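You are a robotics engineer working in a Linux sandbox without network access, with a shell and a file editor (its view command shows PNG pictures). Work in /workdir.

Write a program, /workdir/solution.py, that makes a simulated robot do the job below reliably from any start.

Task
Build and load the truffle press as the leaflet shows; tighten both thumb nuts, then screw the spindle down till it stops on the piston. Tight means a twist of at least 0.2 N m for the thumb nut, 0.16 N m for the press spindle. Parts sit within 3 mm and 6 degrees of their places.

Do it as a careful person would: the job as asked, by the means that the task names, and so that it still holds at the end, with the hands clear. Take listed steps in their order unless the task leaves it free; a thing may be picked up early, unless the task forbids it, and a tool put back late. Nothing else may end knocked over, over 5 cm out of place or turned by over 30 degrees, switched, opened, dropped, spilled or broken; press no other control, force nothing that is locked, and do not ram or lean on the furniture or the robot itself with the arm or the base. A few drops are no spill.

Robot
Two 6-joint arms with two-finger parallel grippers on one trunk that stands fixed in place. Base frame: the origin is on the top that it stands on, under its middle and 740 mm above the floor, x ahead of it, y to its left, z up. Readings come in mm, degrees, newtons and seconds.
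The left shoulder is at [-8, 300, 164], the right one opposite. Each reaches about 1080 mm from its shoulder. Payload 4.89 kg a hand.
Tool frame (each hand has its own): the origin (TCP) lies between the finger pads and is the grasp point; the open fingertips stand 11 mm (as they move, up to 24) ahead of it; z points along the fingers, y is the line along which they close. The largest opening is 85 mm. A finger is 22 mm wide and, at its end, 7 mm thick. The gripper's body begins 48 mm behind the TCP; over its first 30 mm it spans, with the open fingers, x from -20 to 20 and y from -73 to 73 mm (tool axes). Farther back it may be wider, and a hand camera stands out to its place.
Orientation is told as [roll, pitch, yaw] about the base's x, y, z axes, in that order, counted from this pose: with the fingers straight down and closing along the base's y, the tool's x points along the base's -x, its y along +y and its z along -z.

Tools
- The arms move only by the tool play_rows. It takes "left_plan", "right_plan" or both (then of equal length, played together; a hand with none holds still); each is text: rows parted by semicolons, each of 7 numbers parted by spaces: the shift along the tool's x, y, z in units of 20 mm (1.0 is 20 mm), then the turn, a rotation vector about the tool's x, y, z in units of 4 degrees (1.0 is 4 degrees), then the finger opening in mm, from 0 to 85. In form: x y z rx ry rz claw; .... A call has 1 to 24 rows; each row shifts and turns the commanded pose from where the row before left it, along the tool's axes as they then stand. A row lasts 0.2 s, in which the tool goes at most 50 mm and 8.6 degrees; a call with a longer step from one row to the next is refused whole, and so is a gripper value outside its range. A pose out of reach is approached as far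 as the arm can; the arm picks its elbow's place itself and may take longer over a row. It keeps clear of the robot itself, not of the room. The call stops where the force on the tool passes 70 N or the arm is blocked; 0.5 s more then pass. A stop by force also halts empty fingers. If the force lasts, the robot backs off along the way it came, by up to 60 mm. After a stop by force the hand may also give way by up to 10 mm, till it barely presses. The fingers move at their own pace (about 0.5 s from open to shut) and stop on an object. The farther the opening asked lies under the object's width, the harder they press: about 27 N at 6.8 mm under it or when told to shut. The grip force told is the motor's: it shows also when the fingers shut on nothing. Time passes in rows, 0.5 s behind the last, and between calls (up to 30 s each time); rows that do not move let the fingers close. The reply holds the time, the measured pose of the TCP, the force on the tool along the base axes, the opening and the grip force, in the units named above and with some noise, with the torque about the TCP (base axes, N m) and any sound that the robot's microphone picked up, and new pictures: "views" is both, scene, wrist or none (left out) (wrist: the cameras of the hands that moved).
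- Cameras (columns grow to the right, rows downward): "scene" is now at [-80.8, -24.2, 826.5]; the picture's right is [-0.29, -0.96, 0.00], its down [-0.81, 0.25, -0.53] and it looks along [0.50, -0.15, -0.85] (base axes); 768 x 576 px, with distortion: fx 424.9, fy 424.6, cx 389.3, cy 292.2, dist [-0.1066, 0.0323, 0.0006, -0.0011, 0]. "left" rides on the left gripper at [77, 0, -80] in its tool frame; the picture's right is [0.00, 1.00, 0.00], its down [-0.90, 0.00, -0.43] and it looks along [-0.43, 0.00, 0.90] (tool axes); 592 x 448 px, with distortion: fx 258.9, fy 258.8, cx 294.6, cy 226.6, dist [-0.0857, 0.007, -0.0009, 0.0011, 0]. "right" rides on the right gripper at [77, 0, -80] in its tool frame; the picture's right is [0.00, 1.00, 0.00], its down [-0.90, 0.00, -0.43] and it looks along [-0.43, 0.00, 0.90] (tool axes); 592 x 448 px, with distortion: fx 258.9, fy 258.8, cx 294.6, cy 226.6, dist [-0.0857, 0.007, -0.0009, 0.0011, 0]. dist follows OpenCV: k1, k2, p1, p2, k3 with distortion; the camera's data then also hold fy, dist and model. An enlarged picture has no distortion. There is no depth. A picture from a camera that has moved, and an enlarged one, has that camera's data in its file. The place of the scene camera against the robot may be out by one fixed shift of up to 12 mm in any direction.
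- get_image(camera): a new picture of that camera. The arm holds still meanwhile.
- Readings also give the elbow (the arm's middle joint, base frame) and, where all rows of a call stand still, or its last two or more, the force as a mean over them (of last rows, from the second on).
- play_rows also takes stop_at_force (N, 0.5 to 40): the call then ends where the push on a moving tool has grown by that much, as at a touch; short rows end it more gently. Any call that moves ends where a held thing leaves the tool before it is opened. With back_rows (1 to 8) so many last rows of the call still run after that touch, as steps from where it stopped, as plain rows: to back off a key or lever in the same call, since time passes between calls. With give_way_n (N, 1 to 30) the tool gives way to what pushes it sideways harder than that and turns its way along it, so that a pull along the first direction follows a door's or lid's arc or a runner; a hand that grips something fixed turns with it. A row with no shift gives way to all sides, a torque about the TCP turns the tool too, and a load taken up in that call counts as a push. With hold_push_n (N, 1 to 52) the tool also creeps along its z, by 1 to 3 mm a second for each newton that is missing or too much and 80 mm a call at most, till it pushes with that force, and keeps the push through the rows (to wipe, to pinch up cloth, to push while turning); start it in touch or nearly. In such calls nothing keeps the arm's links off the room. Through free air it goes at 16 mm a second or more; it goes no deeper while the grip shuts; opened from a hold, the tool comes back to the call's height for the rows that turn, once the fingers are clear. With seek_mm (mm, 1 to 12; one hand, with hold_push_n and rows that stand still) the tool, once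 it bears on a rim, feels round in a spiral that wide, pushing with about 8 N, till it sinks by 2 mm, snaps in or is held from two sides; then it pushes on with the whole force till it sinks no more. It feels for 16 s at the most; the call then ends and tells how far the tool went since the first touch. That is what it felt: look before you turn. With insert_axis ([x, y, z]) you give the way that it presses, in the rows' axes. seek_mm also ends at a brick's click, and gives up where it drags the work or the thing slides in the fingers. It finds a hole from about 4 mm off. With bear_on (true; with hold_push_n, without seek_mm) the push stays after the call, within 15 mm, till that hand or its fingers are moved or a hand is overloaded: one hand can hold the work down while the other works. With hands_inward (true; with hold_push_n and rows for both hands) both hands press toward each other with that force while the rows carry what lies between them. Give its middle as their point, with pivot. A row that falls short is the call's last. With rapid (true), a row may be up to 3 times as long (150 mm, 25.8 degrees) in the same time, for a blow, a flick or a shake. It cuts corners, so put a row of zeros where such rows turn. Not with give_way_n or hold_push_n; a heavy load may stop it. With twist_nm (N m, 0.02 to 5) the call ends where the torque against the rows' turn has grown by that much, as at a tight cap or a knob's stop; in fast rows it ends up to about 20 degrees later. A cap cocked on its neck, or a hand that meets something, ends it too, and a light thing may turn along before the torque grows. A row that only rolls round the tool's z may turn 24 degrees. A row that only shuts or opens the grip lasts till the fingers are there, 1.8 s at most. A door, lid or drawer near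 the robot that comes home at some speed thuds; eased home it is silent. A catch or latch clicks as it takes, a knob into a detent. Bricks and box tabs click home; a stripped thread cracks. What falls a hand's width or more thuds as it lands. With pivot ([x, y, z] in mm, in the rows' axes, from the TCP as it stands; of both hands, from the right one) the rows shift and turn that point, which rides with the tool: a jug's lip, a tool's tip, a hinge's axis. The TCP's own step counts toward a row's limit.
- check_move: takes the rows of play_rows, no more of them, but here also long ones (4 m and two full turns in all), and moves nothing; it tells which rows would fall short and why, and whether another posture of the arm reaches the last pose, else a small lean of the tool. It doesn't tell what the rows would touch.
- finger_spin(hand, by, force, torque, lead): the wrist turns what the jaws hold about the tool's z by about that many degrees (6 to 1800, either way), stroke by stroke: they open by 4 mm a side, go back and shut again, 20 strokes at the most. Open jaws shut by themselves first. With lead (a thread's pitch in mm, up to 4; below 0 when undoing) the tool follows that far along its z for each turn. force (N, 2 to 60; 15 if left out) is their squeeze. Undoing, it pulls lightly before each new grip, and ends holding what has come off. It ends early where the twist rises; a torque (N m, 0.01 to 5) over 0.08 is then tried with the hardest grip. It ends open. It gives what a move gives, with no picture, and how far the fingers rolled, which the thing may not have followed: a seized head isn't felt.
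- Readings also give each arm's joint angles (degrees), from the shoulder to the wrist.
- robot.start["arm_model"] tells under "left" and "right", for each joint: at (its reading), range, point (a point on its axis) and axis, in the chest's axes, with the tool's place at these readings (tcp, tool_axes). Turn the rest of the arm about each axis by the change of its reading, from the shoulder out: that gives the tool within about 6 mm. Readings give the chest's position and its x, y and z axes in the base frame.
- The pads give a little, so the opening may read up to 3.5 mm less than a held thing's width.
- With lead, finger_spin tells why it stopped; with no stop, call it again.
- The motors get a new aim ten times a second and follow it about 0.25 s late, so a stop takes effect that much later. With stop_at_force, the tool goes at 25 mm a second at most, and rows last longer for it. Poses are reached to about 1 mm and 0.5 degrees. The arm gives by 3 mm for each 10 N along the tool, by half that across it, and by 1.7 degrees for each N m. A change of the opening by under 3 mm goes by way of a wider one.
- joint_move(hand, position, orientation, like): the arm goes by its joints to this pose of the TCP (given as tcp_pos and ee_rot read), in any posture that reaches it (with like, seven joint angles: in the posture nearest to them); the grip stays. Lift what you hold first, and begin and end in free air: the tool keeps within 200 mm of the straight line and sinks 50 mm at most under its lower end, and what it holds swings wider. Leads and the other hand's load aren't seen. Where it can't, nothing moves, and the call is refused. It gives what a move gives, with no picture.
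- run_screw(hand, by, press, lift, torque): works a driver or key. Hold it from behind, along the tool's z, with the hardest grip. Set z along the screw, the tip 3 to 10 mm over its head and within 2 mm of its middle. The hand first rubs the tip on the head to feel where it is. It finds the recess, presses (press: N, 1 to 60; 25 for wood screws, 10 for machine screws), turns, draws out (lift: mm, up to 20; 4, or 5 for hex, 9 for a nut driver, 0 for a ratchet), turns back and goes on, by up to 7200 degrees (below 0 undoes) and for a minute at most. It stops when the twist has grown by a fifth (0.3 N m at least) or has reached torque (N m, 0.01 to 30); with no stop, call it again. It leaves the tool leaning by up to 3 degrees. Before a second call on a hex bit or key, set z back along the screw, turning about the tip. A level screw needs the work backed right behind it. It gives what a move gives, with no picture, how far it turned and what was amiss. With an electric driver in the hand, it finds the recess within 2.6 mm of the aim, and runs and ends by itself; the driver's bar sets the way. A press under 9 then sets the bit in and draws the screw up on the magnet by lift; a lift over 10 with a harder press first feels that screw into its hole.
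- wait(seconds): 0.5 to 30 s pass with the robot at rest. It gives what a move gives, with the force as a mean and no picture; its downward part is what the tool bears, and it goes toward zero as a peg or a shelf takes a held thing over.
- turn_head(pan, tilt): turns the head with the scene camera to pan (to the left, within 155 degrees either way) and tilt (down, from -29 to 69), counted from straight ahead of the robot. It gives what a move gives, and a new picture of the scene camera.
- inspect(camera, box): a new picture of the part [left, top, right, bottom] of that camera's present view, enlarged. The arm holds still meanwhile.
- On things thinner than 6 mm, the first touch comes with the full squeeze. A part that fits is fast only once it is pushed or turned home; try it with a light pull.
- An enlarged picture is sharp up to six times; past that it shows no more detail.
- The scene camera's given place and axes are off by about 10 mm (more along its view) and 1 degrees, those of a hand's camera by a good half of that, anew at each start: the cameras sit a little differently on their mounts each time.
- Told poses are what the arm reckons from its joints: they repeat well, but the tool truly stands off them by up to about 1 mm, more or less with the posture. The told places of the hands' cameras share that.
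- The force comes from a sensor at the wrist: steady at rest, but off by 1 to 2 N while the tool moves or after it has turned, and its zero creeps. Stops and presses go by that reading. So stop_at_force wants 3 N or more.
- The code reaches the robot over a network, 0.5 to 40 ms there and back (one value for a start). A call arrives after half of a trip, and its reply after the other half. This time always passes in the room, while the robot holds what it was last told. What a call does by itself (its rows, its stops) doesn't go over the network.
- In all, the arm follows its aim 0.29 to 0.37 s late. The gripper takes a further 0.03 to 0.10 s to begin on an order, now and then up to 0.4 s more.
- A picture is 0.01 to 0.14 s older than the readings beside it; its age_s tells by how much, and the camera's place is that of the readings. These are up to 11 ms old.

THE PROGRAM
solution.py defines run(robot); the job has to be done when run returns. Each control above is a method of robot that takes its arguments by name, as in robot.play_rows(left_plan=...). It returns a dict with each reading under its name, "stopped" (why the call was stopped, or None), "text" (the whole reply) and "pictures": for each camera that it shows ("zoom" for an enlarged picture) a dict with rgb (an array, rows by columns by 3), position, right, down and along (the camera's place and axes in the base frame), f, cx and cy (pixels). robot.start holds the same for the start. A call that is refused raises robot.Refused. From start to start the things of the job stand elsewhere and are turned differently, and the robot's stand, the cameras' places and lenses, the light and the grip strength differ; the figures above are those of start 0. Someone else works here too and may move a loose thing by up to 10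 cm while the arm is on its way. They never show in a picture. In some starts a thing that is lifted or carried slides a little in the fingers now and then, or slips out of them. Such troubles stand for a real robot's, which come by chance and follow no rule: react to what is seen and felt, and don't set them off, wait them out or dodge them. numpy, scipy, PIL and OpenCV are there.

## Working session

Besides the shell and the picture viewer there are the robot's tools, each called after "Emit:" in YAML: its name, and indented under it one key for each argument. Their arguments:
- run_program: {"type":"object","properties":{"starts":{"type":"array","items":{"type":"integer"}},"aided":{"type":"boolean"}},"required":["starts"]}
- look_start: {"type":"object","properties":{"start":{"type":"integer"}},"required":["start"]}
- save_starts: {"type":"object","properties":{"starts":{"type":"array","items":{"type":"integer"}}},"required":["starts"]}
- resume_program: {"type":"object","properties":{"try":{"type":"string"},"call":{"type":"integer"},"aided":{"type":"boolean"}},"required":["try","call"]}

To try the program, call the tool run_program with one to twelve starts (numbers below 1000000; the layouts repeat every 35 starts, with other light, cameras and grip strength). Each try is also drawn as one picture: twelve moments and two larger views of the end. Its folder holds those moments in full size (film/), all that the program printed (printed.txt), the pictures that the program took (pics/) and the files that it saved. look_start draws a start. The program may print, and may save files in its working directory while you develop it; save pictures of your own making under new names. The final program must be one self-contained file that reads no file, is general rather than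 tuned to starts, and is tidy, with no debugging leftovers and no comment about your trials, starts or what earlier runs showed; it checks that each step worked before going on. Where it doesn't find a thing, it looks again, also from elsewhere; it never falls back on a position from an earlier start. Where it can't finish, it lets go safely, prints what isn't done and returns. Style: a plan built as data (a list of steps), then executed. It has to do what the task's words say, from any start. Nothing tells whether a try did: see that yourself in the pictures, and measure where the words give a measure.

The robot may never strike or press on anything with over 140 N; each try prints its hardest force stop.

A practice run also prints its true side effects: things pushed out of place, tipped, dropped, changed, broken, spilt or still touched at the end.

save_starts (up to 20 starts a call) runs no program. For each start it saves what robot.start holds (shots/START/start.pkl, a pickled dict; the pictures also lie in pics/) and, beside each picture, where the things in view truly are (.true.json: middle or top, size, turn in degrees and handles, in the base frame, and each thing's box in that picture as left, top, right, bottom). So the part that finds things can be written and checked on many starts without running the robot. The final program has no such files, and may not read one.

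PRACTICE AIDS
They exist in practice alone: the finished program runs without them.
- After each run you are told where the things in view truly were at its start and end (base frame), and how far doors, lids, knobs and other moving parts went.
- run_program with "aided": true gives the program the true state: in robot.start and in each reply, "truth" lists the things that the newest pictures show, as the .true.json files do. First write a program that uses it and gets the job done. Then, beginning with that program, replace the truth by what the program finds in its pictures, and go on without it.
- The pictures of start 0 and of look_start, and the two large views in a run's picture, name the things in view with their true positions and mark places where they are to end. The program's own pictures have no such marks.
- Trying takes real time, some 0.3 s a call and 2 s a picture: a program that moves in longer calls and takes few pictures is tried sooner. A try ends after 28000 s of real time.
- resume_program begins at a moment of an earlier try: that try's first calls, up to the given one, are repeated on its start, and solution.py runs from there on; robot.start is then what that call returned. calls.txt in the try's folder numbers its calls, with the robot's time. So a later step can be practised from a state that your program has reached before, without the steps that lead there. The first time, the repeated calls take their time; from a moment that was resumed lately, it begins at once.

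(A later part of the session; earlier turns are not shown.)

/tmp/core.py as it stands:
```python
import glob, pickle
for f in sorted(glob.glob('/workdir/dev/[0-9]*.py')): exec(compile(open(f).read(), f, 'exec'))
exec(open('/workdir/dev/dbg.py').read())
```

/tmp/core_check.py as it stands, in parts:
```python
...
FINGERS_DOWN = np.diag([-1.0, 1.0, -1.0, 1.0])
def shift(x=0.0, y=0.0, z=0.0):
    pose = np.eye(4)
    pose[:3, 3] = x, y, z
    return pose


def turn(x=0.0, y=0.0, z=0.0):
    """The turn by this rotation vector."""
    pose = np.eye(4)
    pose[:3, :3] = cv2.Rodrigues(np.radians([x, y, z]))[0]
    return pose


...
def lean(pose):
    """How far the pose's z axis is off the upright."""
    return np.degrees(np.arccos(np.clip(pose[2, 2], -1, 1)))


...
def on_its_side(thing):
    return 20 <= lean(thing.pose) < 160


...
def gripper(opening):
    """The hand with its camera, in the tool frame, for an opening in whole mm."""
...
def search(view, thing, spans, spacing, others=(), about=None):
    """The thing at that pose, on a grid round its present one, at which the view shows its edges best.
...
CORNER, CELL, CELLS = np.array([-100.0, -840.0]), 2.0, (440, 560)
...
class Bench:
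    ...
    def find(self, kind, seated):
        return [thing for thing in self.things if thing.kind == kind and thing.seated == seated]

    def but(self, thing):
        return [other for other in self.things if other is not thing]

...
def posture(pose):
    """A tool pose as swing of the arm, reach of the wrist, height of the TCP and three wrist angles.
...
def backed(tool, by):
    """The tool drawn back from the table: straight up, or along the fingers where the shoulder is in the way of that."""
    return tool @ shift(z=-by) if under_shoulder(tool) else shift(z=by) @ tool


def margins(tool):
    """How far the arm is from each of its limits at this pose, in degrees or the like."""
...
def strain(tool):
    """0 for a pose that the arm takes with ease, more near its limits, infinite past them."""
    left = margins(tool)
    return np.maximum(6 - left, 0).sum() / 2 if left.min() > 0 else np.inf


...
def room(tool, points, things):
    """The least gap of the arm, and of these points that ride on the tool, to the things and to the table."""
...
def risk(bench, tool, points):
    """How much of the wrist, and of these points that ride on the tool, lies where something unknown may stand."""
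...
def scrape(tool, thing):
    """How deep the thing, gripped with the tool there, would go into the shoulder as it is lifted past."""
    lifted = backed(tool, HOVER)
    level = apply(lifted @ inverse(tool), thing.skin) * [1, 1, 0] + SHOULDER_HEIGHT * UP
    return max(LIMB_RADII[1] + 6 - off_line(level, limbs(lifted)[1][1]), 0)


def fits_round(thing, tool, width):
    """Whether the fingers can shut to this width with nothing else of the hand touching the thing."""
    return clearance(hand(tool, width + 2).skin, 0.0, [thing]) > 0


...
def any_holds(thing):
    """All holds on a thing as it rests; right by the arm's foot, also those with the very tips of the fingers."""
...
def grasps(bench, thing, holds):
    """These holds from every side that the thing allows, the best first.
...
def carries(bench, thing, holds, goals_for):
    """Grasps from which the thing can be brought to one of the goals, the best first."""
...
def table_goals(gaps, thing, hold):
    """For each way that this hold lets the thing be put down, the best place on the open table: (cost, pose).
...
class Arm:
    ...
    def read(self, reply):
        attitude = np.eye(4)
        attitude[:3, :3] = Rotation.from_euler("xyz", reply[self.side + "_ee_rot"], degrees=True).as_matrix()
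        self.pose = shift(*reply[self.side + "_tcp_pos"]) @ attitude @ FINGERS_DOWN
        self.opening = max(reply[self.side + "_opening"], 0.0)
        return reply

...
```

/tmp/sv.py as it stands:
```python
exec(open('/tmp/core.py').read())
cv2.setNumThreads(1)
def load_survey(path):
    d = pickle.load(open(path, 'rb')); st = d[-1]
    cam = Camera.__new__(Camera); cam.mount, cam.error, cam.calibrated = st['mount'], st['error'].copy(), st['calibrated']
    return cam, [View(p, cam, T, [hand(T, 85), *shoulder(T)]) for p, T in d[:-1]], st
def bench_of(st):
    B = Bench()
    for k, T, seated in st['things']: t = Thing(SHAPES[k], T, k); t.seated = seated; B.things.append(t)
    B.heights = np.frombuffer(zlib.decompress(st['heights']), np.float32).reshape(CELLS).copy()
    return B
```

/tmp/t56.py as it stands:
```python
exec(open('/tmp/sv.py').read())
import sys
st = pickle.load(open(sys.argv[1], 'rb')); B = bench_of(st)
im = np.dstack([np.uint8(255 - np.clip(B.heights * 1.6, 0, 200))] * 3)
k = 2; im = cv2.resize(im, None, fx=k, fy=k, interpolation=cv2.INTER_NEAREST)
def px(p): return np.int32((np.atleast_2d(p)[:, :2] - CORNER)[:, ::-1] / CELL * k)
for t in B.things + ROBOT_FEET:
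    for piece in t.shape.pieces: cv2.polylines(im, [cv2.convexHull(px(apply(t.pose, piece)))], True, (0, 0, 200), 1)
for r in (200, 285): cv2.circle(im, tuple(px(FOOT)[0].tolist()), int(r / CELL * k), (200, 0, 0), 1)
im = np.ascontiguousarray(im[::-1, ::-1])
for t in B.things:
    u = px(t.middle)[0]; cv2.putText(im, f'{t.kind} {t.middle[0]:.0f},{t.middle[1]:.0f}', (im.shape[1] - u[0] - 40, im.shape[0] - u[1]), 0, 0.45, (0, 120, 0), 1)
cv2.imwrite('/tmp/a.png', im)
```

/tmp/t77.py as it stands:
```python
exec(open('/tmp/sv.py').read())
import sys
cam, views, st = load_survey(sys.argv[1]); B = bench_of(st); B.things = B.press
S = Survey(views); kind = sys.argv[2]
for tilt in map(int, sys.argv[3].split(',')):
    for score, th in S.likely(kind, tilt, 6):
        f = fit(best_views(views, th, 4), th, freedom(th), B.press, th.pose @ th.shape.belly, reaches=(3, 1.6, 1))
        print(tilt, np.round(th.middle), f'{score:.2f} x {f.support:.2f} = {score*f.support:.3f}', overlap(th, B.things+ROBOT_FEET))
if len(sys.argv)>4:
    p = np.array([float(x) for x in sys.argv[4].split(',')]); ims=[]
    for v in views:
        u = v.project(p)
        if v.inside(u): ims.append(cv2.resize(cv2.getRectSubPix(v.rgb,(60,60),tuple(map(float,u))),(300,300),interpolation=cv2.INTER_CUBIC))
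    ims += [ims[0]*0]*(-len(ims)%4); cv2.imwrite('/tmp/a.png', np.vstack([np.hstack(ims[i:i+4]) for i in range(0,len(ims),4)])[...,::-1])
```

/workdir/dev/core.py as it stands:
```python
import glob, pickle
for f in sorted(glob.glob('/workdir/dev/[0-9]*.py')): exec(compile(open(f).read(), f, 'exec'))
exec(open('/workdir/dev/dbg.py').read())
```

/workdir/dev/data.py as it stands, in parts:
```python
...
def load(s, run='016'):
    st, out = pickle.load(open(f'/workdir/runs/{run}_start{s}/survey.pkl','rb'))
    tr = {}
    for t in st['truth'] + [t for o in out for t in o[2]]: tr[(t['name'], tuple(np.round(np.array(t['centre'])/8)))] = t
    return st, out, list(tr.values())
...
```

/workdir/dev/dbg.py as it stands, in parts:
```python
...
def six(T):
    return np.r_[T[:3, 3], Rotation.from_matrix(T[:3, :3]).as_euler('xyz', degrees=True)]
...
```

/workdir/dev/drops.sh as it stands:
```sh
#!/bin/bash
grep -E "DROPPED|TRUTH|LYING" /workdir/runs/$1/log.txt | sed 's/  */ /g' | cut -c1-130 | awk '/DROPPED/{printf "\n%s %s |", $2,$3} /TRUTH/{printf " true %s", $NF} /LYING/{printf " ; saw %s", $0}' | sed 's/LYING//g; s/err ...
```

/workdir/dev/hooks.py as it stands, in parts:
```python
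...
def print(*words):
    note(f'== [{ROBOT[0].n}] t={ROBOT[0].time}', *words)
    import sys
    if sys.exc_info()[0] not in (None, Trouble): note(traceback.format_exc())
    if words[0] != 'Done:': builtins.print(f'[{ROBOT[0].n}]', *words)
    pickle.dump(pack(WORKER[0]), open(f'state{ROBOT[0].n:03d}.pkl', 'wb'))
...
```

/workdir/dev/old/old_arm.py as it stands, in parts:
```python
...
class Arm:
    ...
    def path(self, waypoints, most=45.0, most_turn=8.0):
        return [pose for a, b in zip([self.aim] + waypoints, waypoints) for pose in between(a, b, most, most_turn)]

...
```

```bash
cd /workdir; cat > /tmp/t90.py <<'E'
exec(open('/tmp/sv.py').read())
import sys
B = bench_of(pickle.load(open(sys.argv[1],'rb')))
th = B.find(sys.argv[2], False)[0]
print(six(th.pose), th.middle, lean(th.pose))
H = any_holds(th); print('holds', len(H))
for x,h in H: print(x, h.width, round(h.cost,1), six(th.pose @ shift(x) @ inverse(h.held)))
G = grasps(B, th, H); print('grasps', len(G))
for g in G[:10]: print(f'{g.cost:.1f}', g.hold.width, g.opening, six(g.tool), np.round(posture(g.tool)), f'{strain(g.tool):.1f} {scrape(g.tool, th):.1f}', risk(B, g.tool, gripper(round(g.opening)).skin))
gaps = B.gaps(th)
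C = carries(B, th, H, lambda hold: table_goals(gaps, th, hold)); print('carries', len(C))
rows=[]
for (x, hold), spin in itertools.product(H, [0] if on_its_side(th) else range(0,360,10)):
    tool = th.pose @ shift(x) @ turn(z=spin) @ inverse(hold.held)
    m = np.min([margins(backed(tool,b)) for b in (0,37,75)],0); skin=gripper(round(hold.width+11)).skin
    rows.append((m.min(), m.argmin(), x, spin, round(lean(tool@FINGERS_DOWN)), room(tool, skin, B.but(th)), risk(B, tool, skin), fits_round(th, tool, hold.width), np.round(posture(tool))))
for r in sorted(rows, key=lambda r:-r[0])[:16]: print(np.round(r[:8],1), r[8])
E
python3 /tmp/t90.py runs/037_start33/state150.pkl barrel; python3 /tmp/t90.py runs/037_start34/state335.pkl crossbar; python3 /tmp/t77.py runs/037_start33/survey202.pkl barrel 90 168,-380,25
```

```text
[ 190.24 -414.9    25.9    91.93   -0.03 -160.03] [ 176.58 -377.33   24.55] 91.93178184833572
holds 26
0.0 50.0 6.7 [ 184.95 -400.36   27.95 -179.91  -68.07  109.89]
0.0 50.0 5.9 [ 185.93 -403.04   29.81 -179.94  -58.07  109.92]
0.0 50.0 5.1 [ 185.42 -401.64   31.66 -179.95  -48.07  109.93]
0.0 50.0 5.1 [ 185.42 -401.64   31.66  179.95   48.07  -70.07]
0.0 50.0 4.2 [ 184.56 -399.28   31.66 -179.96  -38.07  109.94]
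0.0 50.0 4.2 [ 184.56 -399.28   31.66  179.96   38.07  -70.06]
0.0 50.0 3.5 [ 183.38 -396.01   32.08 -179.96  -28.07  109.95]
0.0 50.0 3.5 [ 183.38 -396.01   32.08  179.96   28.07  -70.05]
0.0 50.0 2.5 [ 174.63 -371.93   32.73 -179.97  -18.07  109.96]
0.0 50.0 2.5 [ 174.63 -371.93   32.73  179.97   18.07  -70.04]
0.0 50.0 1.7 [ 176.29 -376.52   32.75 -179.97   -8.07  109.96]
0.0 50.0 1.7 [ 176.29 -376.52   32.75  179.97    8.07  -70.04]
0.0 50.0 1.0 [ 176.49 -377.07   32.54 -179.97    1.93  109.97]
0.0 50.0 1.0 [ 176.49 -377.07   32.54  179.97   -1.93  -70.03]
0.0 50.0 1.7 [ 176.69 -377.61   32.79 -179.97   11.93  109.98]
0.0 50.0 1.7 [ 176.69 -377.61   32.79  179.97  -11.93  -70.02]
0.0 50.0 2.5 [ 178.36 -382.19   33.1  -179.96   21.93  109.98]
0.0 50.0 2.5 [ 178.36 -382.19   33.1   179.96  -21.93  -70.02]
0.0 50.0 3.5 [ 169.64 -358.2    30.72 -179.96   31.93  109.99]
0.0 50.0 3.5 [ 169.64 -358.2    30.72  179.96  -31.93  -70.01]
0.0 50.0 4.2 [ 168.46 -354.98   30.07 -179.96   41.93  110.  ]
0.0 50.0 4.2 [ 168.46 -354.98   30.07  179.96  -41.93  -70.  ]
0.0 50.0 5.1 [ 167.61 -352.61   29.9  -179.95   51.93  110.01]
0.0 50.0 5.1 [ 167.61 -352.61   29.9   179.95  -51.93  -69.99]
0.0 50.0 5.9 [ 167.14 -351.34   27.96  179.93  -61.93  -69.97]
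0.0 50.0 6.7 [ 168.16 -354.13   26.29  179.89  -71.93  -69.93]
grasps 0
carries 0
[-1.9  7.   0.   0.  62.  14.9  0.   1. ] [ 53. 236.  28.  46. 138. -36.]
[-2.7  7.   0.   0.  52.  28.1  0.   1. ] [ 48. 211.  30.  31. 134. -49.]
[-4.1  7.   0.   0.  52.  -0.8  0.   1. ] [ 48. 211.  30.  31. 134. 131.]
[-4.9 12.   0.   0.  72.  -2.9  0.   1. ] [ 56. 250.  26.  61. 140. -23.]
[ -6.3   8.    0.    0.   68.    2.5 105.9   1. ] [-72. 244.  28.  68.  92.  -1.]
[-7.  0.  0.  0. 42. 21.  0.  1.] [ 39. 179.  30.  17. 129. 115.]
[-7.  0.  0.  0. 42. 30.  0.  1.] [ 39. 179.  30.  17. 129. -65.]
[-7.6  6.   0.   0.  48.   9.3  1.3  1. ] [-73. 199.  32.  48.  92. 178.]
[-10.4   0.    0.    0.   32.   30.    0.    1. ] [ 26. 140.  31.   4. 122.  97.]
[-10.4   0.    0.    0.   32.   30.    0.    1. ] [ 26. 140.  31.   4. 122. -83.]
[-10.9   8.    0.    0.   38.   29.    0.8   1. ] [-73. 165.  32.  38.  92. 177.]
[-11.2   8.    0.    0.   58.   10.8  15.5   1. ] [-72. 227.  30.  58.  92.  -1.]
[-11.9   8.    0.    0.   22.   30.    0.    1. ] [ -8.  69.  33. -11. 109.  60.]
[-11.9   8.    0.    0.   22.   30.    0.    1. ] [  -8.   69.   33.  -11.  109. -120.]
[-16.4   8.    0.    0.   28.   30.    0.    1. ] [-74. 124.  32.  28.  92. 176.]
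[-17.1   8.    0.    0.   48.   28.5   0.    1. ] [-73. 199.  32.  48.  92.  -2.]
[ 282.1  -159.01   14.97   89.26    0.01  -17.18] [ 280.03 -165.7    15.06] 89.2629342992319
holds 78
0.0 30.0 7.7 [ 283.35 -154.96   25.34  179.98  -70.74 -107.17]
0.0 30.0 6.4 [ 280.71 -163.5    23.23  179.99  -60.74 -107.17]
0.0 30.0 5.7 [ 283.69 -153.86   25.19  179.99  -50.74 -107.18]
0.0 30.0 5.7 [ 282.03 -159.24   25.75 -179.99   50.74   72.82]
0.0 30.0 4.9 [ 281.45 -161.11   26.76  179.99  -40.74 -107.18]
0.0 30.0 4.9 [ 281.45 -161.11   26.76 -179.99   40.74   72.82]
0.0 30.0 4.1 [ 282.96 -156.24   27.79  179.99  -30.74 -107.18]
0.0 30.0 4.1 [ 282.96 -156.24   27.79 -179.99   30.74   72.82]
0.0 30.0 3.1 [ 282.05 -159.17   27.44  179.99  -20.74 -107.18]
0.0 30.0 3.1 [ 282.05 -159.17   27.44 -179.99   20.74   72.82]
0.0 30.0 2.1 [ 280.69 -163.56   26.85  179.99  -10.74 -107.18]
0.0 30.0 2.1 [ 280.69 -163.56   26.85 -179.99   10.74   72.82]
0.0 30.0 1.3 [ 280.07 -165.57   25.06  179.99   -0.74 -107.18]
0.0 30.0 1.3 [ 280.07 -165.57   25.06 -179.99    0.74   72.82]
0.0 30.0 2.1 [ 279.46 -167.54   26.9   179.99    9.26 -107.18]
0.0 30.0 2.1 [ 279.46 -167.54   26.9  -179.99   -9.26   72.82]
0.0 30.0 3.1 [ 278.11 -171.91   27.62  179.99   19.26 -107.18]
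0.0 30.0 3.1 [ 278.11 -171.91   27.62 -179.99  -19.26   72.82]
0.0 30.0 4.1 [ 277.21 -174.84   28.04  179.99   29.26 -107.18]
0.0 30.0 4.1 [ 277.21 -174.84   28.04 -179.99  -29.26   72.82]
0.0 30.0 4.9 [ 278.71 -169.99   26.88  179.99   39.26 -107.19]
0.0 30.0 4.9 [ 278.71 -169.99   26.88 -179.99  -39.26   72.81]
0.0 30.0 5.7 [ 278.12 -171.89   25.92  179.99   49.26 -107.19]
0.0 30.0 5.7 [ 276.45 -177.28   25.5  -179.99  -49.26   72.81]
0.0 30.0 6.4 [ 279.42 -167.69   23.28 -179.99  -59.26   72.81]
0.0 30.0 7.7 [ 276.79 -176.18   25.63 -179.99  -69.26   72.8 ]
-52.0 24.0 14.2 [ 233.67 -139.6    25.35  179.98  -70.74 -107.17]
-52.0 24.0 13.0 [ 232.35 -143.87   23.44  179.99  -60.74 -107.17]
-52.0 24.0 12.2 [ 233.18 -141.19   25.47  179.99  -50.74 -107.18]
-52.0 24.0 12.2 [ 232.35 -143.88   25.76 -179.99   50.74   72.82]
-52.0 24.0 11.4 [ 233.44 -140.36   27.19  179.99  -40.74 -107.18]
-52.0 24.0 11.4 [ 233.44 -140.36   27.19 -179.99   40.74   72.82]
-52.0 24.0 10.5 [ 233.28 -140.88   27.8   179.99  -30.74 -107.18]
-52.0 24.0 10.5 [ 233.28 -140.88   27.8  -179.99   30.74   72.82]
-52.0 24.0 9.6 [ 231.82 -145.6    28.16  179.99  -20.74 -107.18]
-52.0 24.0 9.6 [ 231.82 -145.6    28.16 -179.99   20.74   72.82]
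-52.0 24.0 8.6 [ 230.43 -150.08   27.23  179.99  -10.74 -107.18]
-52.0 24.0 8.6 [ 230.43 -150.08   27.23 -179.99   10.74   72.82]
-52.0 24.0 7.8 [ 230.4  -150.19   27.06  179.99   -0.74 -107.18]
-52.0 24.0 7.8 [ 230.4  -150.19   27.06 -179.99    0.74   72.82]
-52.0 24.0 8.6 [ 230.37 -150.3    27.23  179.99    9.26 -107.18]
-52.0 24.0 8.6 [ 230.37 -150.3    27.23 -179.99   -9.26   72.82]
-52.0 24.0 9.6 [ 228.99 -154.75   28.28  179.99   19.26 -107.18]
-52.0 24.0 9.6 [ 228.99 -154.75   28.28 -179.99  -19.26   72.82]
-52.0 24.0 10.5 [ 227.53 -159.47   28.05  179.99   29.26 -107.18]
-52.0 24.0 10.5 [ 227.53 -159.47   28.05 -179.99  -29.26   72.82]
-52.0 24.0 11.4 [ 227.36 -160.01   27.45  179.99   39.26 -107.19]
-52.0 24.0 11.4 [ 227.36 -160.01   27.45 -179.99  -39.26   72.81]
-52.0 24.0 12.2 [ 228.44 -156.53   25.93  179.99   49.26 -107.19]
-52.0 24.0 12.2 [ 227.61 -159.22   25.72 -179.99  -49.26   72.81]
-52.0 24.0 13.0 [ 228.42 -156.59   23.61 -179.99  -59.26   72.81]
-52.0 24.0 14.2 [ 227.11 -160.81   25.63 -179.99  -69.26   72.8 ]
52.0 24.0 14.2 [ 333.03 -170.32   25.34  179.98  -70.74 -107.17]
52.0 24.0 13.0 [ 331.71 -174.59   23.43  179.99  -60.74 -107.17]
52.0 24.0 12.2 [ 332.54 -171.91   25.46  179.99  -50.74 -107.18]
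52.0 24.0 12.2 [ 331.71 -174.6    25.75 -179.99   50.74   72.82]
52.0 24.0 11.4 [ 332.8  -171.08   27.18  179.99  -40.74 -107.18]
52.0 24.0 11.4 [ 332.8  -171.08   27.18 -179.99   40.74   72.82]
52.0 24.0 10.5 [ 332.64 -171.6    27.79  179.99  -30.74 -107.18]
52.0 24.0 10.5 [ 332.64 -171.6    27.79 -179.99   30.74   72.82]
52.0 24.0 9.6 [ 331.18 -176.32   28.15  179.99  -20.74 -107.18]
52.0 24.0 9.6 [ 331.18 -176.32   28.15 -179.99   20.74   72.82]
52.0 24.0 8.6 [ 329.79 -180.8    27.22  179.99  -10.74 -107.18]
52.0 24.0 8.6 [ 329.79 -180.8    27.22 -179.99   10.74   72.82]
52.0 24.0 7.8 [ 329.76 -180.91   27.05  179.99   -0.74 -107.18]
52.0 24.0 7.8 [ 329.76 -180.91   27.05 -179.99    0.74   72.82]
52.0 24.0 8.6 [ 329.73 -181.02   27.22  179.99    9.26 -107.18]
52.0 24.0 8.6 [ 329.73 -181.02   27.22 -179.99   -9.26   72.82]
52.0 24.0 9.6 [ 328.35 -185.47   28.27  179.99   19.26 -107.18]
52.0 24.0 9.6 [ 328.35 -185.47   28.27 -179.99  -19.26   72.82]
52.0 24.0 10.5 [ 326.89 -190.2    28.04  179.99   29.26 -107.18]
52.0 24.0 10.5 [ 326.89 -190.2    28.04 -179.99  -29.26   72.82]
52.0 24.0 11.4 [ 326.72 -190.73   27.44  179.99   39.26 -107.19]
52.0 24.0 11.4 [ 326.72 -190.73   27.44 -179.99  -39.26   72.81]
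52.0 24.0 12.2 [ 327.8  -187.25   25.92  179.99   49.26 -107.19]
52.0 24.0 12.2 [ 326.97 -189.95   25.71 -179.99  -49.26   72.81]
52.0 24.0 13.0 [ 327.78 -187.32   23.6  -179.99  -59.26   72.81]
52.0 24.0 14.2 [ 326.47 -191.54   25.62 -179.99  -69.26   72.8 ]
grasps 0
carries 0
[20.2 10.  52.   0.  11.  30.   0.   0. ] [ 25. 377.  27.   7.  98. 133.]
[ 19.7  10.  -52.    0.   21.   30.    0.    0. ] [ 42. 384.  28.  18. 101. -29.]
[19.7 10.  52.   0.  11.  30.   0.   0. ] [ 25. 377.  27.   7.  98. -47.]
[ 19.  10. -52.   0.  21.  30.   0.   0.] [ 42. 384.  28.  18. 101. 151.]
[ 18.9  10.  -52.    0.   31.   30.    0.    0. ] [ 45. 429.  28.  28. 104. -25.]
[18.9 10.   0.   0.  21.  30.   0.   0. ] [ 36. 401.  27.  17. 102. 145.]
[18.8 10.  52.   0.  21.  30.   0.   0. ] [ 30. 419.  28.  16. 104. 139.]
[ 18.3  10.  -52.    0.   41.   30.    0.    0. ] [ 47. 465.  27.  38. 107. -20.]
[18.1 10.   0.   0.  21.  30.   0.   0. ] [ 36. 401.  27.  17. 102. -35.]
[18.1 10.   0.   0.  31.  30.   0.   0. ] [ 39. 442.  28.  26. 107. 150.]
[18.  0.  0.  0. 11. 30.  0.  0.] [ 31. 356.  27.   8.  97. -41.]
[18.  0.  0.  0. 11. 30.  0.  0.] [ 31. 356.  27.   8.  97. 139.]
[ 17.8  10.  -52.    0.   51.   25.5   0.    0. ] [ 48. 494.  25.  48. 109. -16.]
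[17.7 10.  52.   0.  31.  30.   0.   0. ] [ 34. 460.  28.  25. 109. 145.]
[ 17.4  10.  -52.    0.   61.   12.3   1.9   0. ] [ 49. 515.  23.  59. 110. -12.]
[ 17.2  10.  -52.    0.   71.   -2.   17.4   0. ] [ 50. 537.  25.  69. 111.  -8.]
90 [ 170. -380.   25.] 0.51 x 0.65 = 0.332 False
90 [ 398. -780.   25.] 0.43 x 0.21 = 0.092 False
90 [ 620. -214.   25.] 0.41 x 0.20 = 0.083 False
90 [ 620. -154.   25.] 0.40 x 0.29 = 0.117 False
90 [ 620. -192.   25.] 0.39 x 0.22 = 0.088 False
90 [ 620. -114.   25.] 0.38 x 0.22 = 0.084 False
```

```bash
cd /workdir; cat dev/e23.py; cat > /tmp/t91.py <<'E'
import re,glob,os,numpy as np
for d in sorted(glob.glob('runs/0[23]*')):
    p=d+'/log.txt'
    if not os.path.exists(p) or d[5:8] in ('031','032','033'): continue
    L=open(p).read().split('\n'); frame=None; kind=None; out=[]
    for i,l in enumerate(L):
        m=re.search(r'frame \[\s*(-?\d+)\s+(-?\d+)',l)
        if m and 'SURVEY' in l: frame=np.array(m.groups(),float)
        m=re.search(r'FIT\[\d+\] (\w+)',l)
        if m and m.group(1)!='frame' and (kind is None or 'inhand' in l or not any('inhand' in q for q in L[i-4:i])): kind=m.group(1)
        if 'left the tool' in l and not l.startswith('=='):
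            pos=np.array(re.search(r'\[(-?[\d.]+) (-?[\d.]+) (-?[\d.]+)\]',l).groups(),float)
            s=next((q for q in L[i:] if 'SURVEY' in q),'')
            f=re.findall(kind+r' \[[^]]*\](?: t\d+)?',s)
            out.append(f"  {kind} at {pos.round()} dframe {np.linalg.norm(pos[:2]-frame):.0f} -> {[re.sub(' +',' ',x[len(kind):]) for x in f]}")
    if out: print(d, 'steps', sum('Done:' in l for l in L)); print('\n'.join(out))
E
python3 /tmp/t91.py; python3 /tmp/t56.py runs/037_start33/state150.pkl; cat > /tmp/t92.py <<'E'
exec(open('/tmp/sv.py').read())
st = pickle.load(open('runs/037_start33/state150.pkl','rb')); F=np.frombuffer(zlib.decompress(st['foreign']), bool).reshape(CELLS)
im=cv2.imread('/tmp/a.png'); m=cv2.resize(np.uint8(F),None,fx=2,fy=2,interpolation=cv2.INTER_NEAREST)[::-1,::-1].copy()
cs,_=cv2.findContours(m,cv2.RETR_LIST,cv2.CHAIN_APPROX_NONE); cv2.drawContours(im,cs,-1,(0,160,255),1); cv2.imwrite('/tmp/a.png',im)
E
python3 /tmp/t92.py
```

```text
# slip emulation: each part is let go once early in its first carry; the ordinary recovery has to get it back into a working hold
ARMED = [None]
RNG = [None]
_follow = Arm.follow
def follow(self, poses, rest=3):
    w = WORKER[0]
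    if ARMED[0] and w.load and len(poses) > 8:
        kind, ARMED[0] = ARMED[0], None
        k = min(int(RNG[0].integers(4, 13)), len(poses) - 2)
        part = poses[:k + 2]
        rows = self.rows(part)['right_plan'].split('; ')
        wide = min(w.hold.width + 8, 85)
        rows[k - 1:] = [' '.join(r.split()[:6] + [str(wide)]) for r in rows[k - 1:]]
        self.read(self.ask('play_rows', right_plan='; '.join(rows))); self.aim, self.claw = part[-1], wide
        w.load = None; self.play([self.aim] * 5); self.grip(85); self.look()
        note('   DROPPED', kind, k, origin(part[k - 1])); tr(kind)
        raise Trouble('test drop of ' + kind)
    return _follow(self, poses, rest)
Arm.follow = follow
def trial(w, seat, fresh):
    goals = [(0, w.seat_pose(seat, seat.release) @ turn(z=spin)) for spin in range(0, 360, 180 if seat.kind in LONG else 10)]
    if fresh:
        fresh.pop(); ARMED[0] = seat.kind
    w.fetch(seat.kind, goals)
    if ARMED[0]: w.bring(goals, OVER_PRESS - seat.release)
    ARMED[0] = None
    w.set_down(); w.arm.look(); note('   RECOVERED', seat.kind); tr(seat.kind)
def work(robot):
    RNG[0] = np.random.default_rng(int(abs(robot.start['right_tcp_pos'][0]) * 10) + 5)
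    w = Builder(robot)
    for name, action, *details in PLAN[:3]: w.attempt(action, details); print('Done:', name)
    for name, action, *details in PLAN[3:]:
        if action is Builder.put_in:
            try: w.attempt(trial, [details[0], [1]]); print('Done:', name)
            except Trouble as t:
                print('FAILED', name, t); tr(details[0].kind); ARMED[0] = None
                try: w.free_hand(); w.lower_here()
                except Trouble: pass
    w.stand_clear()
_survey = Builder.survey
def survey(self):
    _survey(self)
    for t in self.bench.loose_parts:
        if lean(t.pose) > 5 and not (t.kind == 'spindle' and lean(t.pose) < 90): note('   LYING', t.kind, np.round(t.middle), round(lean(t.pose)), truth_of(t))
Builder.survey = survey
_attempt = Builder.attempt
def attempt(self, action, details):
    for failures in range(5):
        try:
            if failures: self.free_hand(); self.survey()
            return action(self, *details)
        except MISHAPS as trouble:
            reason = str(trouble); print("Trouble:", reason); self.bench.shunned_poses.append(self.arm.aim)
    raise Trouble(reason)
Builder.attempt = attemptTraceback (most recent call last):
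  File "/tmp/t91.py", line 14, in <module>
    f=re.findall(kind+r' \[[^]]*\](?: t\d+)?',s)
                 ~~~~^~~~~~~~~~~~~~~~~~~~~~~~
TypeError: unsupported operand type(s) for +: 'NoneType' and 'str'
```

View /tmp/a.png

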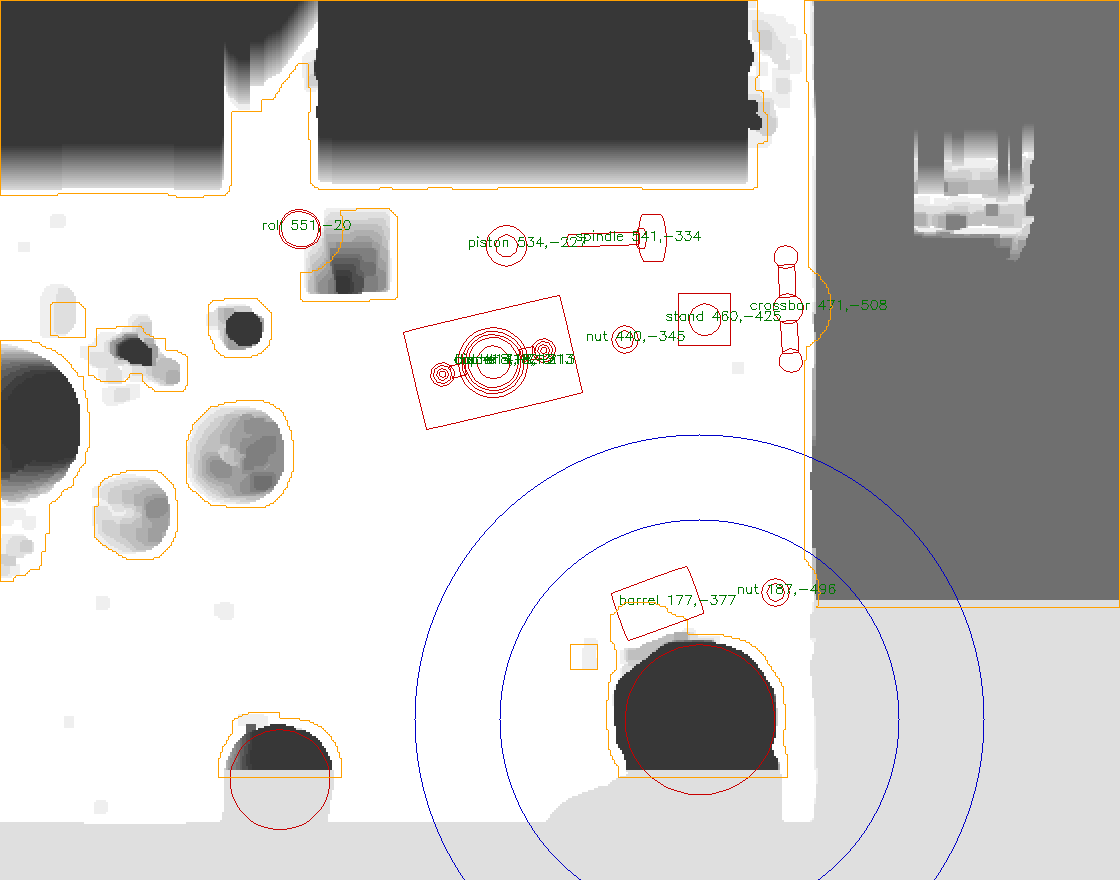

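```bash
cd /workdir; sed -i "s/if 'left the tool' in l and not l.startswith('=='):/if 'left the tool' in l and not l.startswith('==') and kind and frame is not None:/" /tmp/t91.py; python3 /tmp/t91.py; cat dev/20_vision.py
```

```text
runs/025_start1 steps 2
  barrel at [ 300. -229.  137.] dframe 172 -> []
runs/026_start11 steps 4
  cup at [ 380. -389.  119.] dframe 180 -> [' [ 376 -376 13]']
runs/026_start13 steps 12
  spindle at [ 265. -141.  108.] dframe 166 -> [' [ 237 -165 16] t77']
runs/030_start13 steps 16
  cup at [495.   5. 239.] dframe 324 -> [' [466 75 13]']
  crossbar at [ 256. -184.  232.] dframe 138 -> [' [ 209 -160 7]']
runs/030_start17 steps 16
  nut at [ 353. -349.  234.] dframe 100 -> [' [ 336 -313 8]']
runs/034_start88 steps 12
  die at [ 174. -170.  212.] dframe 343 -> [' [ 174 -171 8]']
  barrel at [526.  61. 284.] dframe 271 -> [' [526 68 40]']
  roll at [ 372. -210.  247.] dframe 142 -> [' [ 373 -203 29]']
  nut at [ 301. -196.  234.] dframe 214 -> [' [ 312 -144 8]', ' [ 351 -244 8]']
  nut at [ 297. -250.  128.] dframe 221 -> [' [ 547 -645 14] t86']
runs/034_start89 steps 16
  die at [ 391. -380.  207.] dframe 125 -> [' [ 393 -379 8]']
  die at [ 392. -379.  240.] dframe 126 -> [' [ 355 -424 8]']
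runs/036_start25 steps 16
  crossbar at [ 520. -474.  213.] dframe 131 -> [' [ 534 -457 7]']
runs/036_start26 steps 16
  nut at [ 299. -145.  187.] dframe 168 -> [' [ 263 -203 8]', ' [ 294 -146 8]']
runs/036_start28 steps 16
  nut at [ 319. -388.  232.] dframe 296 -> [' [ 533 -632 8]', ' [ 302 -352 8]']
runs/036_start29 steps 16
  roll at [ 502. -497.  276.] dframe 119 -> [' [ 517 -503 29]']
runs/037_start33 steps 6
  barrel at [ 390. -347.  285.] dframe 136 -> [' [ 177 -377 25] t92']
runs/037_start34 steps 9
  piston at [ 435. -165.  244.] dframe 112 -> [' [480 -10 12]']
  crossbar at [ 280. -165.  211.] dframe 228 -> [' [ 280 -166 15] t89']
# ---------------------------------------------------------------- seeing

class Camera:
    """A camera: its told place on what carries it, and the step from there to its true one."""

    def __init__(self, picture, carrier):
        self.mount = inverse(carrier) @ told_pose(picture)
        self.error, self.calibrated = np.zeros(6), False


def told_pose(picture):
    left, _, right = np.linalg.svd(np.array([picture["right"], picture["down"], picture["along"]]).T)
    pose = shift(*picture["position"])
    pose[:3, :3] = left @ right
    return pose


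class View:
    """One picture, with the pose of what carried the camera and the robot's parts that are in the way."""

    def __init__(self, picture, camera, carrier, in_the_way=()):
        self.camera, self.told, self.in_the_way = camera, carrier @ camera.mount, list(in_the_way)
        self.focal = np.array([picture["f"], picture.get("fy", picture["f"])])
        self.centre = np.array([picture["cx"], picture["cy"]])
        self.distortion = picture.get("dist")
        self.rgb = picture["rgb"]
        self.size = np.array(self.rgb.shape[1::-1])
        gain = np.float32(110.0 / max(np.median(self.rgb.mean(2)), 50.0))
        self.image = cv2.GaussianBlur(self.rgb * gain, (0, 0), 0.7)
        self.tones = np.sqrt(440 * (self.image + 6))
        self.fields = {}

    @property
    def pose(self):
        return self.told @ step(self.camera.error)

    def project(self, points, pose=None):
        local = apply(inverse(self.pose if pose is None else pose), points)
        depth = np.maximum(local[..., 2], 1.0)
        x, y = local[..., 0] / depth, local[..., 1] / depth
        if self.distortion is not None:
            k1, k2, p1, p2 = self.distortion[:4]
            r2 = np.minimum(x * x + y * y, 3.5)
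            radial = 1 + r2 * (k1 + r2 * k2)
            x, y = (x * radial + 2 * p1 * x * y + p2 * (r2 + 2 * x * x),
                    y * radial + 2 * p2 * x * y + p1 * (r2 + 2 * y * y))
        return np.stack([x, y], -1) * self.focal + self.centre

    def inside(self, pixels, margin=3.0):
        return ((pixels > margin) & (pixels < self.size - 1 - margin)).all(-1)

    def scale(self, point):
        """Millimetres per pixel at that point."""
        return max(apply(inverse(self.pose), point)[2], 1.0) / self.focal[0]

    def field(self, blur):
        """Edge direction at each pixel as a doubled angle, of length near 1 on a clear edge."""
        blur = max(0.7, 2 ** (round(2 * np.log2(blur)) / 2))
        if blur not in self.fields:
            self.fields[blur] = edge_field(self.tones, blur)
        return self.fields[blur]


def sample(image, pixels, method=cv2.INTER_LINEAR):
    """Values of the image at an array (rows, columns, 2) of places."""
    return cv2.remap(image, pixels.astype(np.float32), None, method, borderMode=cv2.BORDER_REPLICATE)


def edge_field(image, blur):
    fine = max(0.5, blur / 2)
    smooth = cv2.GaussianBlur(image, (0, 0), fine)
    gx, gy = (cv2.Sobel(smooth, cv2.CV_32F, *order, scale=np.hypot(fine, 0.9) / 8) for order in ((1, 0), (0, 1)))
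    xx, xy, yy = ((a * b).sum(2) for a, b in ((gx, gx), (gx, gy), (gy, gy)))
    tensor = cv2.GaussianBlur(np.dstack([xx - yy, 2 * xy, xx + yy]), (0, 0), blur * 0.7)
    return tensor[..., :2] / (tensor[..., 2:] + 60.0)


def hidden(points, eye, things):
    """Which points are hidden from the eye by any of the things."""
    rays = eye - points
    far = length(rays)
    rays = rays / far[:, None]
    blocked = np.zeros(len(points), bool)
    for thing in things:
        towards = thing.middle - points
        along = (towards * rays).sum(1)
        half = np.sqrt(np.maximum(thing.shape.radius ** 2 - (towards ** 2).sum(1) + along ** 2, 0))
        first, last = np.maximum(along - half, 0.5), np.minimum(along + half, far - 25)
        test = np.flatnonzero((last > first) & ~blocked)
        depths = first[test, None] + (last - first)[test, None] * np.linspace(0, 1, 36) ** 1.4
        blocked[test] = (thing.distance(points[test, None] + depths[..., None] * rays[test, None]) < -0.8).any(1)
    return blocked


def facing_edges(thing, eye):
    """Points and tangents, in the thing's own frame, of its edges and outlines as seen from the eye."""
    shape, eye = thing.shape, apply(inverse(thing.pose), eye)
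    edges = shape.edges if standing(thing) else shape.contours if on_its_side(thing) else shape.underside
    points, tangents, fillets = edges[:, :3], edges[:, 3:6], edges[:, 6]
    points = points + fillets[:, None] * unit(np.cross(tangents, eye - points))
    rays = unit(eye - points)
    keep = (shape.distance(points) > -0.9) & (length(np.cross(tangents, rays)) > 0.25)
    keep &= (fillets == 0) | (shape.distance(points - 6 * rays) > -0.8)
    return points[keep], tangents[keep]


def outline(view, thing, others=()):
    """Those of the thing's edges that lie in the picture and are hidden by nothing."""
    points, tangents = facing_edges(thing, origin(view.pose))
    placed = apply(thing.pose, points)
    keep = view.inside(view.project(placed))
    keep[keep] = ~hidden(placed[keep], origin(view.pose), [thing, *view.in_the_way, *others])
    return points[keep], tangents[keep]


def image_normals(view, points, tangents):
    pixels = view.project(points)
    along = unit(view.project(points + 0.2 * tangents) - pixels)
    return pixels, np.stack([-along[..., 1], along[..., 0]], -1)


def thinned(rows, most):
    return rows[np.linspace(0, len(rows) - 1, min(most, len(rows))).astype(int)]


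def search(view, thing, spans, spacing, others=(), about=None):
    """The thing at that pose, on a grid round its present one, at which the view shows its edges best.

    The spans are the grid's six half-widths in the axes of `about` (by default its own, at its middle).
    """
    about = thing.pose @ shift(*thing.shape.middle) if about is None else about
    points, tangents = (thinned(rows, 120) for rows in outline(view, thing, others))
    if len(points) < 12:
        return thing
    turn_spacing = np.degrees(spacing / length(apply(thing.pose, points) - origin(about)).max())
    grid = np.array(list(itertools.product(*(np.arange(-int(span / gap), int(span / gap) + 1) * gap
                                             for span, gap in zip(spans, [spacing] * 3 + [turn_spacing] * 3)))))
    steps = np.tile(np.eye(4), (len(grid), 1, 1))
    steps[:, :3, :3], steps[:, :3, 3] = Rotation.from_rotvec(grid[:, 3:], degrees=True).as_matrix(), grid[:, :3]
    poses = about @ steps @ inverse(about) @ thing.pose
    scores = []
    for batch in np.array_split(poses, len(poses) // 2000 + 1):
        turned = batch[:, :3, :3].transpose(0, 2, 1)
        pixels, normals = image_normals(view, points @ turned + batch[:, None, :3, 3], tangents @ turned)
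        field = sample(view.field(0.6 * spacing / view.scale(thing.middle)), pixels)
        x, y = normals[..., 0], normals[..., 1]
        scores.append(((field[..., 0] * (x * x - y * y) + field[..., 1] * 2 * x * y) * view.inside(pixels)).mean(1))
    return thing.at(poses[np.concatenate(scores).argmax()])


Marks = namedtuple("Marks", "view points normals pixels scale weights")


def trace(view, points, tangents, pose, reach):
    """Finds the picture's edge near each expected one, within `reach` mm."""
    scale = view.scale(apply(pose, points.mean(0)))
    pixels, normals = image_normals(view, apply(pose, points), tangents @ pose[:3, :3].T)
    width = max(reach / scale, 1.6)
    gap = max(0.5, width / 16)
    offsets = np.arange(-np.ceil(width / gap) - 2, np.ceil(width / gap) + 3) * gap
    along = np.stack([normals[:, 1], -normals[:, 0]], -1)
    profile = np.mean([sample(view.tones, (pixels + side * along)[:, None] + offsets[:, None] * normals[:, None],
                              cv2.INTER_CUBIC) for side in (-1.0, 0.0, 1.0)], 0)
    slope = length(profile[:, 2:] - profile[:, :-2]) / (2 * gap)
    before, here, after = slope[:, :-2], slope[:, 1:-1], slope[:, 2:]
    offsets = offsets[2:-2]
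    merit = np.sqrt(here) * (here >= before) * (here >= after) * np.exp(-0.7 * (offsets / width) ** 2)
    best = np.arange(len(points)), merit.argmax(1)
    bend = np.minimum(before[best] - 2 * here[best] + after[best], -1e-6)
    found = offsets[best[1]] + gap * np.clip(0.5 * (before[best] - after[best]) / bend, -0.5, 0.5)
    weights = (merit[best] > 0) * here[best] ** 2 / (here[best] ** 2 + 30.0)
    return Marks(view, points, normals, pixels + found[:, None] * normals, scale, weights)


def misses(marks, pose, camera_pose=None):
    """How far, in mm, the shape's edges at this pose lie from the traced ones."""
    return ((marks.view.project(apply(pose, marks.points), camera_pose) - marks.pixels) * marks.normals).sum(1) * marks.scale


def solve(residuals, start, spread, weights, noise, rounds=4):
    """Robust least squares; `spread` tells how far each unknown may be from zero (0: fixed)."""
    values, free = np.array(start, float), np.flatnonzero(spread)
    prior = np.diag(1 / np.asarray(spread, float)[free] ** 2)
    base = residuals(values)
    slopes = np.array([(residuals(values + 1e-3 * np.eye(len(values))[i]) - base) / 1e-3 for i in free]).T
    for _ in range(rounds):
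        now = residuals(values)
        weighted = slopes.T * (weights / (noise ** 2 + now ** 2))
        values[free] -= np.linalg.solve(weighted @ slopes + prior, weighted @ now + prior @ values[free])
    return values


Fit = namedtuple("Fit", "pose support marks")


def fit(views, thing, spread, others=(), about=None, start=None, reaches=(1.4, 0.8, 0.5)):
    """Draws the thing on to the edges in the views, beginning at the pose `start`.

    `spread` is how far it may be from its present pose, as six numbers in the axes of `about`.
    The support is the share of its visible edges that the views show where they should be.
    """
    about = thing.pose @ shift(*thing.shape.middle) if about is None else about
    start, own = thing.pose if start is None else start, inverse(about) @ thing.pose
    values = difference(about, start @ inverse(own)) * (np.asarray(spread) > 0)
    outlines = [(view, *outline(view, thing.at(start), others)) for view in views]
    outlines = [entry for entry in outlines if len(entry[1]) >= 12]
    if not outlines:
        return Fit(start, 0.0, [])
    for reach in reaches:
        marks = [trace(*entry, about @ step(values) @ own, reach) for entry in outlines]
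        noise = np.concatenate([np.full(len(m.points), np.hypot(reach / 4, m.scale / 4)) for m in marks])
        weights = np.concatenate([m.weights for m in marks])
        values = solve(lambda v: np.concatenate([misses(m, about @ step(v) @ own) for m in marks]),
                       values, spread, weights / 4, noise)
    pose = about @ step(values) @ own
    close = np.concatenate([np.abs(misses(m, pose)) < 0.35 + 0.4 * m.scale for m in marks])
    return Fit(pose, float((weights * close).mean()), marks)


def locate(view, thing, leeway, others=(), about=None):
    """The better of two fits: from near the thing's pose, and from the best pose within the leeway."""
    starts = (search(view, near, np.minimum(leeway, (1.7, 1.7, 1.7, 3, 3, 2)), 0.8, others, about)
              for near in (thing, search(view, thing, leeway, 1.6, others, about)))
    fits = [fit([view], thing, leeway, others, about, start.pose) for start in starts]
    return max(fits, key=lambda found: found.support)


def calibrate(camera, sightings):
    """Finds the camera's error from (pose, marks) of upright things, each seen from several sides."""
    def placed(values, i):
        x, y, angle = values[6 + 3 * i:9 + 3 * i]
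        return sightings[i][0] @ step([x, y, 0, 0, 0, angle])

    def residuals(values):
        error = step(values[:6])
        return np.concatenate([misses(m, placed(values, i), m.view.told @ error)
                               for i, (_, marks) in enumerate(sightings) for m in marks])
    every = [m for _, marks in sightings for m in marks]
    noise = np.concatenate([np.full(len(m.points), np.hypot(0.25, m.scale / 4)) for m in every])
    values = np.r_[camera.error, np.zeros(3 * len(sightings))]
    for looseness in (12, 4, 1):
        values = solve(residuals, values, [6, 6, 12, 0.6, 0.6, 0.6] + [20, 20, 10] * len(sightings),
                       np.concatenate([m.weights for m in every]) / 8, noise * looseness)
    camera.error = values[:6]
    return [placed(values, i) for i in range(len(sightings))]
```

```bash
cd /workdir; for s in 39 42 53 47 38 54; do echo "== $s"; grep -E "FAILED|LYING" runs/033_start$s/log.txt | sed 's/  */ /g' | cut -c1-150 | awk '!s[$0]++' | head -14;  ls runs/033_start$s | grep survey | tr '\n' ' ' | sed 's/survey//g; s/.pkl//g'; echo; done; grep -E "SURVEY" runs/034_start88/log.txt | sed 's/  */ /g' | grep -o -E "SURVEY\[[0-9]+\]|nut \[[^]]*\]( t[0-9]+)?" | tr '\n' ' '
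```

```text
== 39
 LYING cup [ 232. -204. 13.] 180 err [-0.1 -0.71 0. ] true tilt 0 yaw -151.0
 LYING barrel [ 554. -307. 26.] 90 err [-0.02 -0.15 0.79] true tilt 90 yaw -90.0
 LYING piston [ 585. -256. 20.] 90 err [ 0.12 -0.14 0.13] true tilt 90 yaw 16.0
 LYING piston [ 583. -258. 20.] 90 err [-0.04 0.55 -0.21] true tilt 90 yaw 20.0
== [848] t=1482.0 FAILED crossbar on the posts something is in the way of the fingers at the crossbar
034 080 1025 1071 148 211 275 323 365 427 489 531 579 643 714 756 798 840 896 960 
== 42
 LYING barrel [537. 45. 28.] 92 err [0.61 0.21 2.71] true tilt 90 yaw 62.0
 LYING barrel [537. 46. 27.] 92 err [0.64 0.74 2.29] true tilt 90 yaw 62.0
 LYING barrel [536. 46. 26.] 90 err [0.31 0.94 0.67] true tilt 90 yaw 62.0
== [516] t=981.4 FAILED barrel on the die the barrel is not to be seen
== [917] t=1784.6 FAILED crossbar on the posts the crossbar is not to be seen
 LYING spindle [ 398. -477. 48.] 180 err [1.68 0.28 0.5 ] true tilt 180 yaw 105.0
034 053 099 1048 1067 1129 1148 118 1181 1200 1246 1265 1313 1332 196 215 277 296 359 398 440 459 497 516 565 584 647 666 744 763 796 815 846 865 898 917 966 985 
== 53
 LYING barrel [519. -79. 29.] 91 err [ 0.65 -0.55 -0.26] true tilt 90 yaw -8.0
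 LYING roll [ 412. -271. 20.] 90 err [-1.58 -0.44 0.97] true tilt 90 yaw -177.0
 LYING piston [ 237. -482. 12.] 180 err [-0.34 0.25 0. ] true tilt 180 yaw 74.0
 LYING piston [213. 141. 12.] 180 err [-0.52 -0.82 0. ] true tilt 180 yaw 107.0
== [706] t=1297.3 FAILED piston on the roll the piston is not to be seen
034 080 1001 1020 1067 1086 159 222 286 334 398 479 526 545 583 602 635 654 687 706 755 774 837 856 919 938 
== 47
 LYING roll [ 530. -253. 19.] 89 err [ 0.12 -0.12 0.05] true tilt 90 yaw 17.0
== [773] t=1515.7 FAILED piston on the roll the piston is not to be seen
 LYING spindle [ 505. -416. 48.] 180 err [0.62 1.11 0.5 ] true tilt 180 yaw -167.0
 LYING nut [ 569. -563. 8.] 180 err [ 0.52 -0.03 0. ] true tilt 180 yaw -27.0
034 053 096 1007 1091 1110 115 1158 1177 1224 1243 161 240 259 339 419 438 500 519 600 619 652 671 704 723 754 773 822 841 906 925 988 
== 38
 LYING roll [ 288. -411. 20.] 88 err [-0.53 -0.68 0.9 ] true tilt 90 yaw -15.0
 LYING roll [ 289. -412. 19.] 88 err [ 0.11 -0.64 0.28] true tilt 90 yaw -15.0
 LYING nut [ 369. -375. 14.] 89 err [0.65 2.59 0.03] true tilt 90 yaw 0.0
034 081 1007 1054 1073 144 206 283 344 394 474 539 616 696 715 769 788 835 854 906 925 988 
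== 54
 LYING barrel [ 504. -259. 28.] 88 err [ 1.1 -0.22 0.32] true tilt 89 yaw 95.0
034 096 160 240 303 383 447 511 574 656 721 769 
SURVEY[34] nut [ 284 -195 8] nut [ 313 -144 8] SURVEY[137] nut [ 313 -145 8] nut [ 284 -195 8] SURVEY[201] nut [ 284 -195 8] nut [ 313 -145 8] SURVEY[243] nut [ 313 -145 8] nut [ 284 -195 8] SURVEY[308] nut [ 284 -195 8] nut [ 312 -145 8] SURVEY[436] nut [ 312 -144 8] nut [ 351 -244 8] SURVEY[533] nut [ 547 -645 14] t86 SURVEY[573] SURVEY[592] nut [ 585 -644 13] t82 SURVEY[631] SURVEY[650] SURVEY[695] SURVEY[714] SURVEY[758] SURVEY[777] SURVEY[821] SURVEY[840] SURVEY[884] SURVEY[903] 
```

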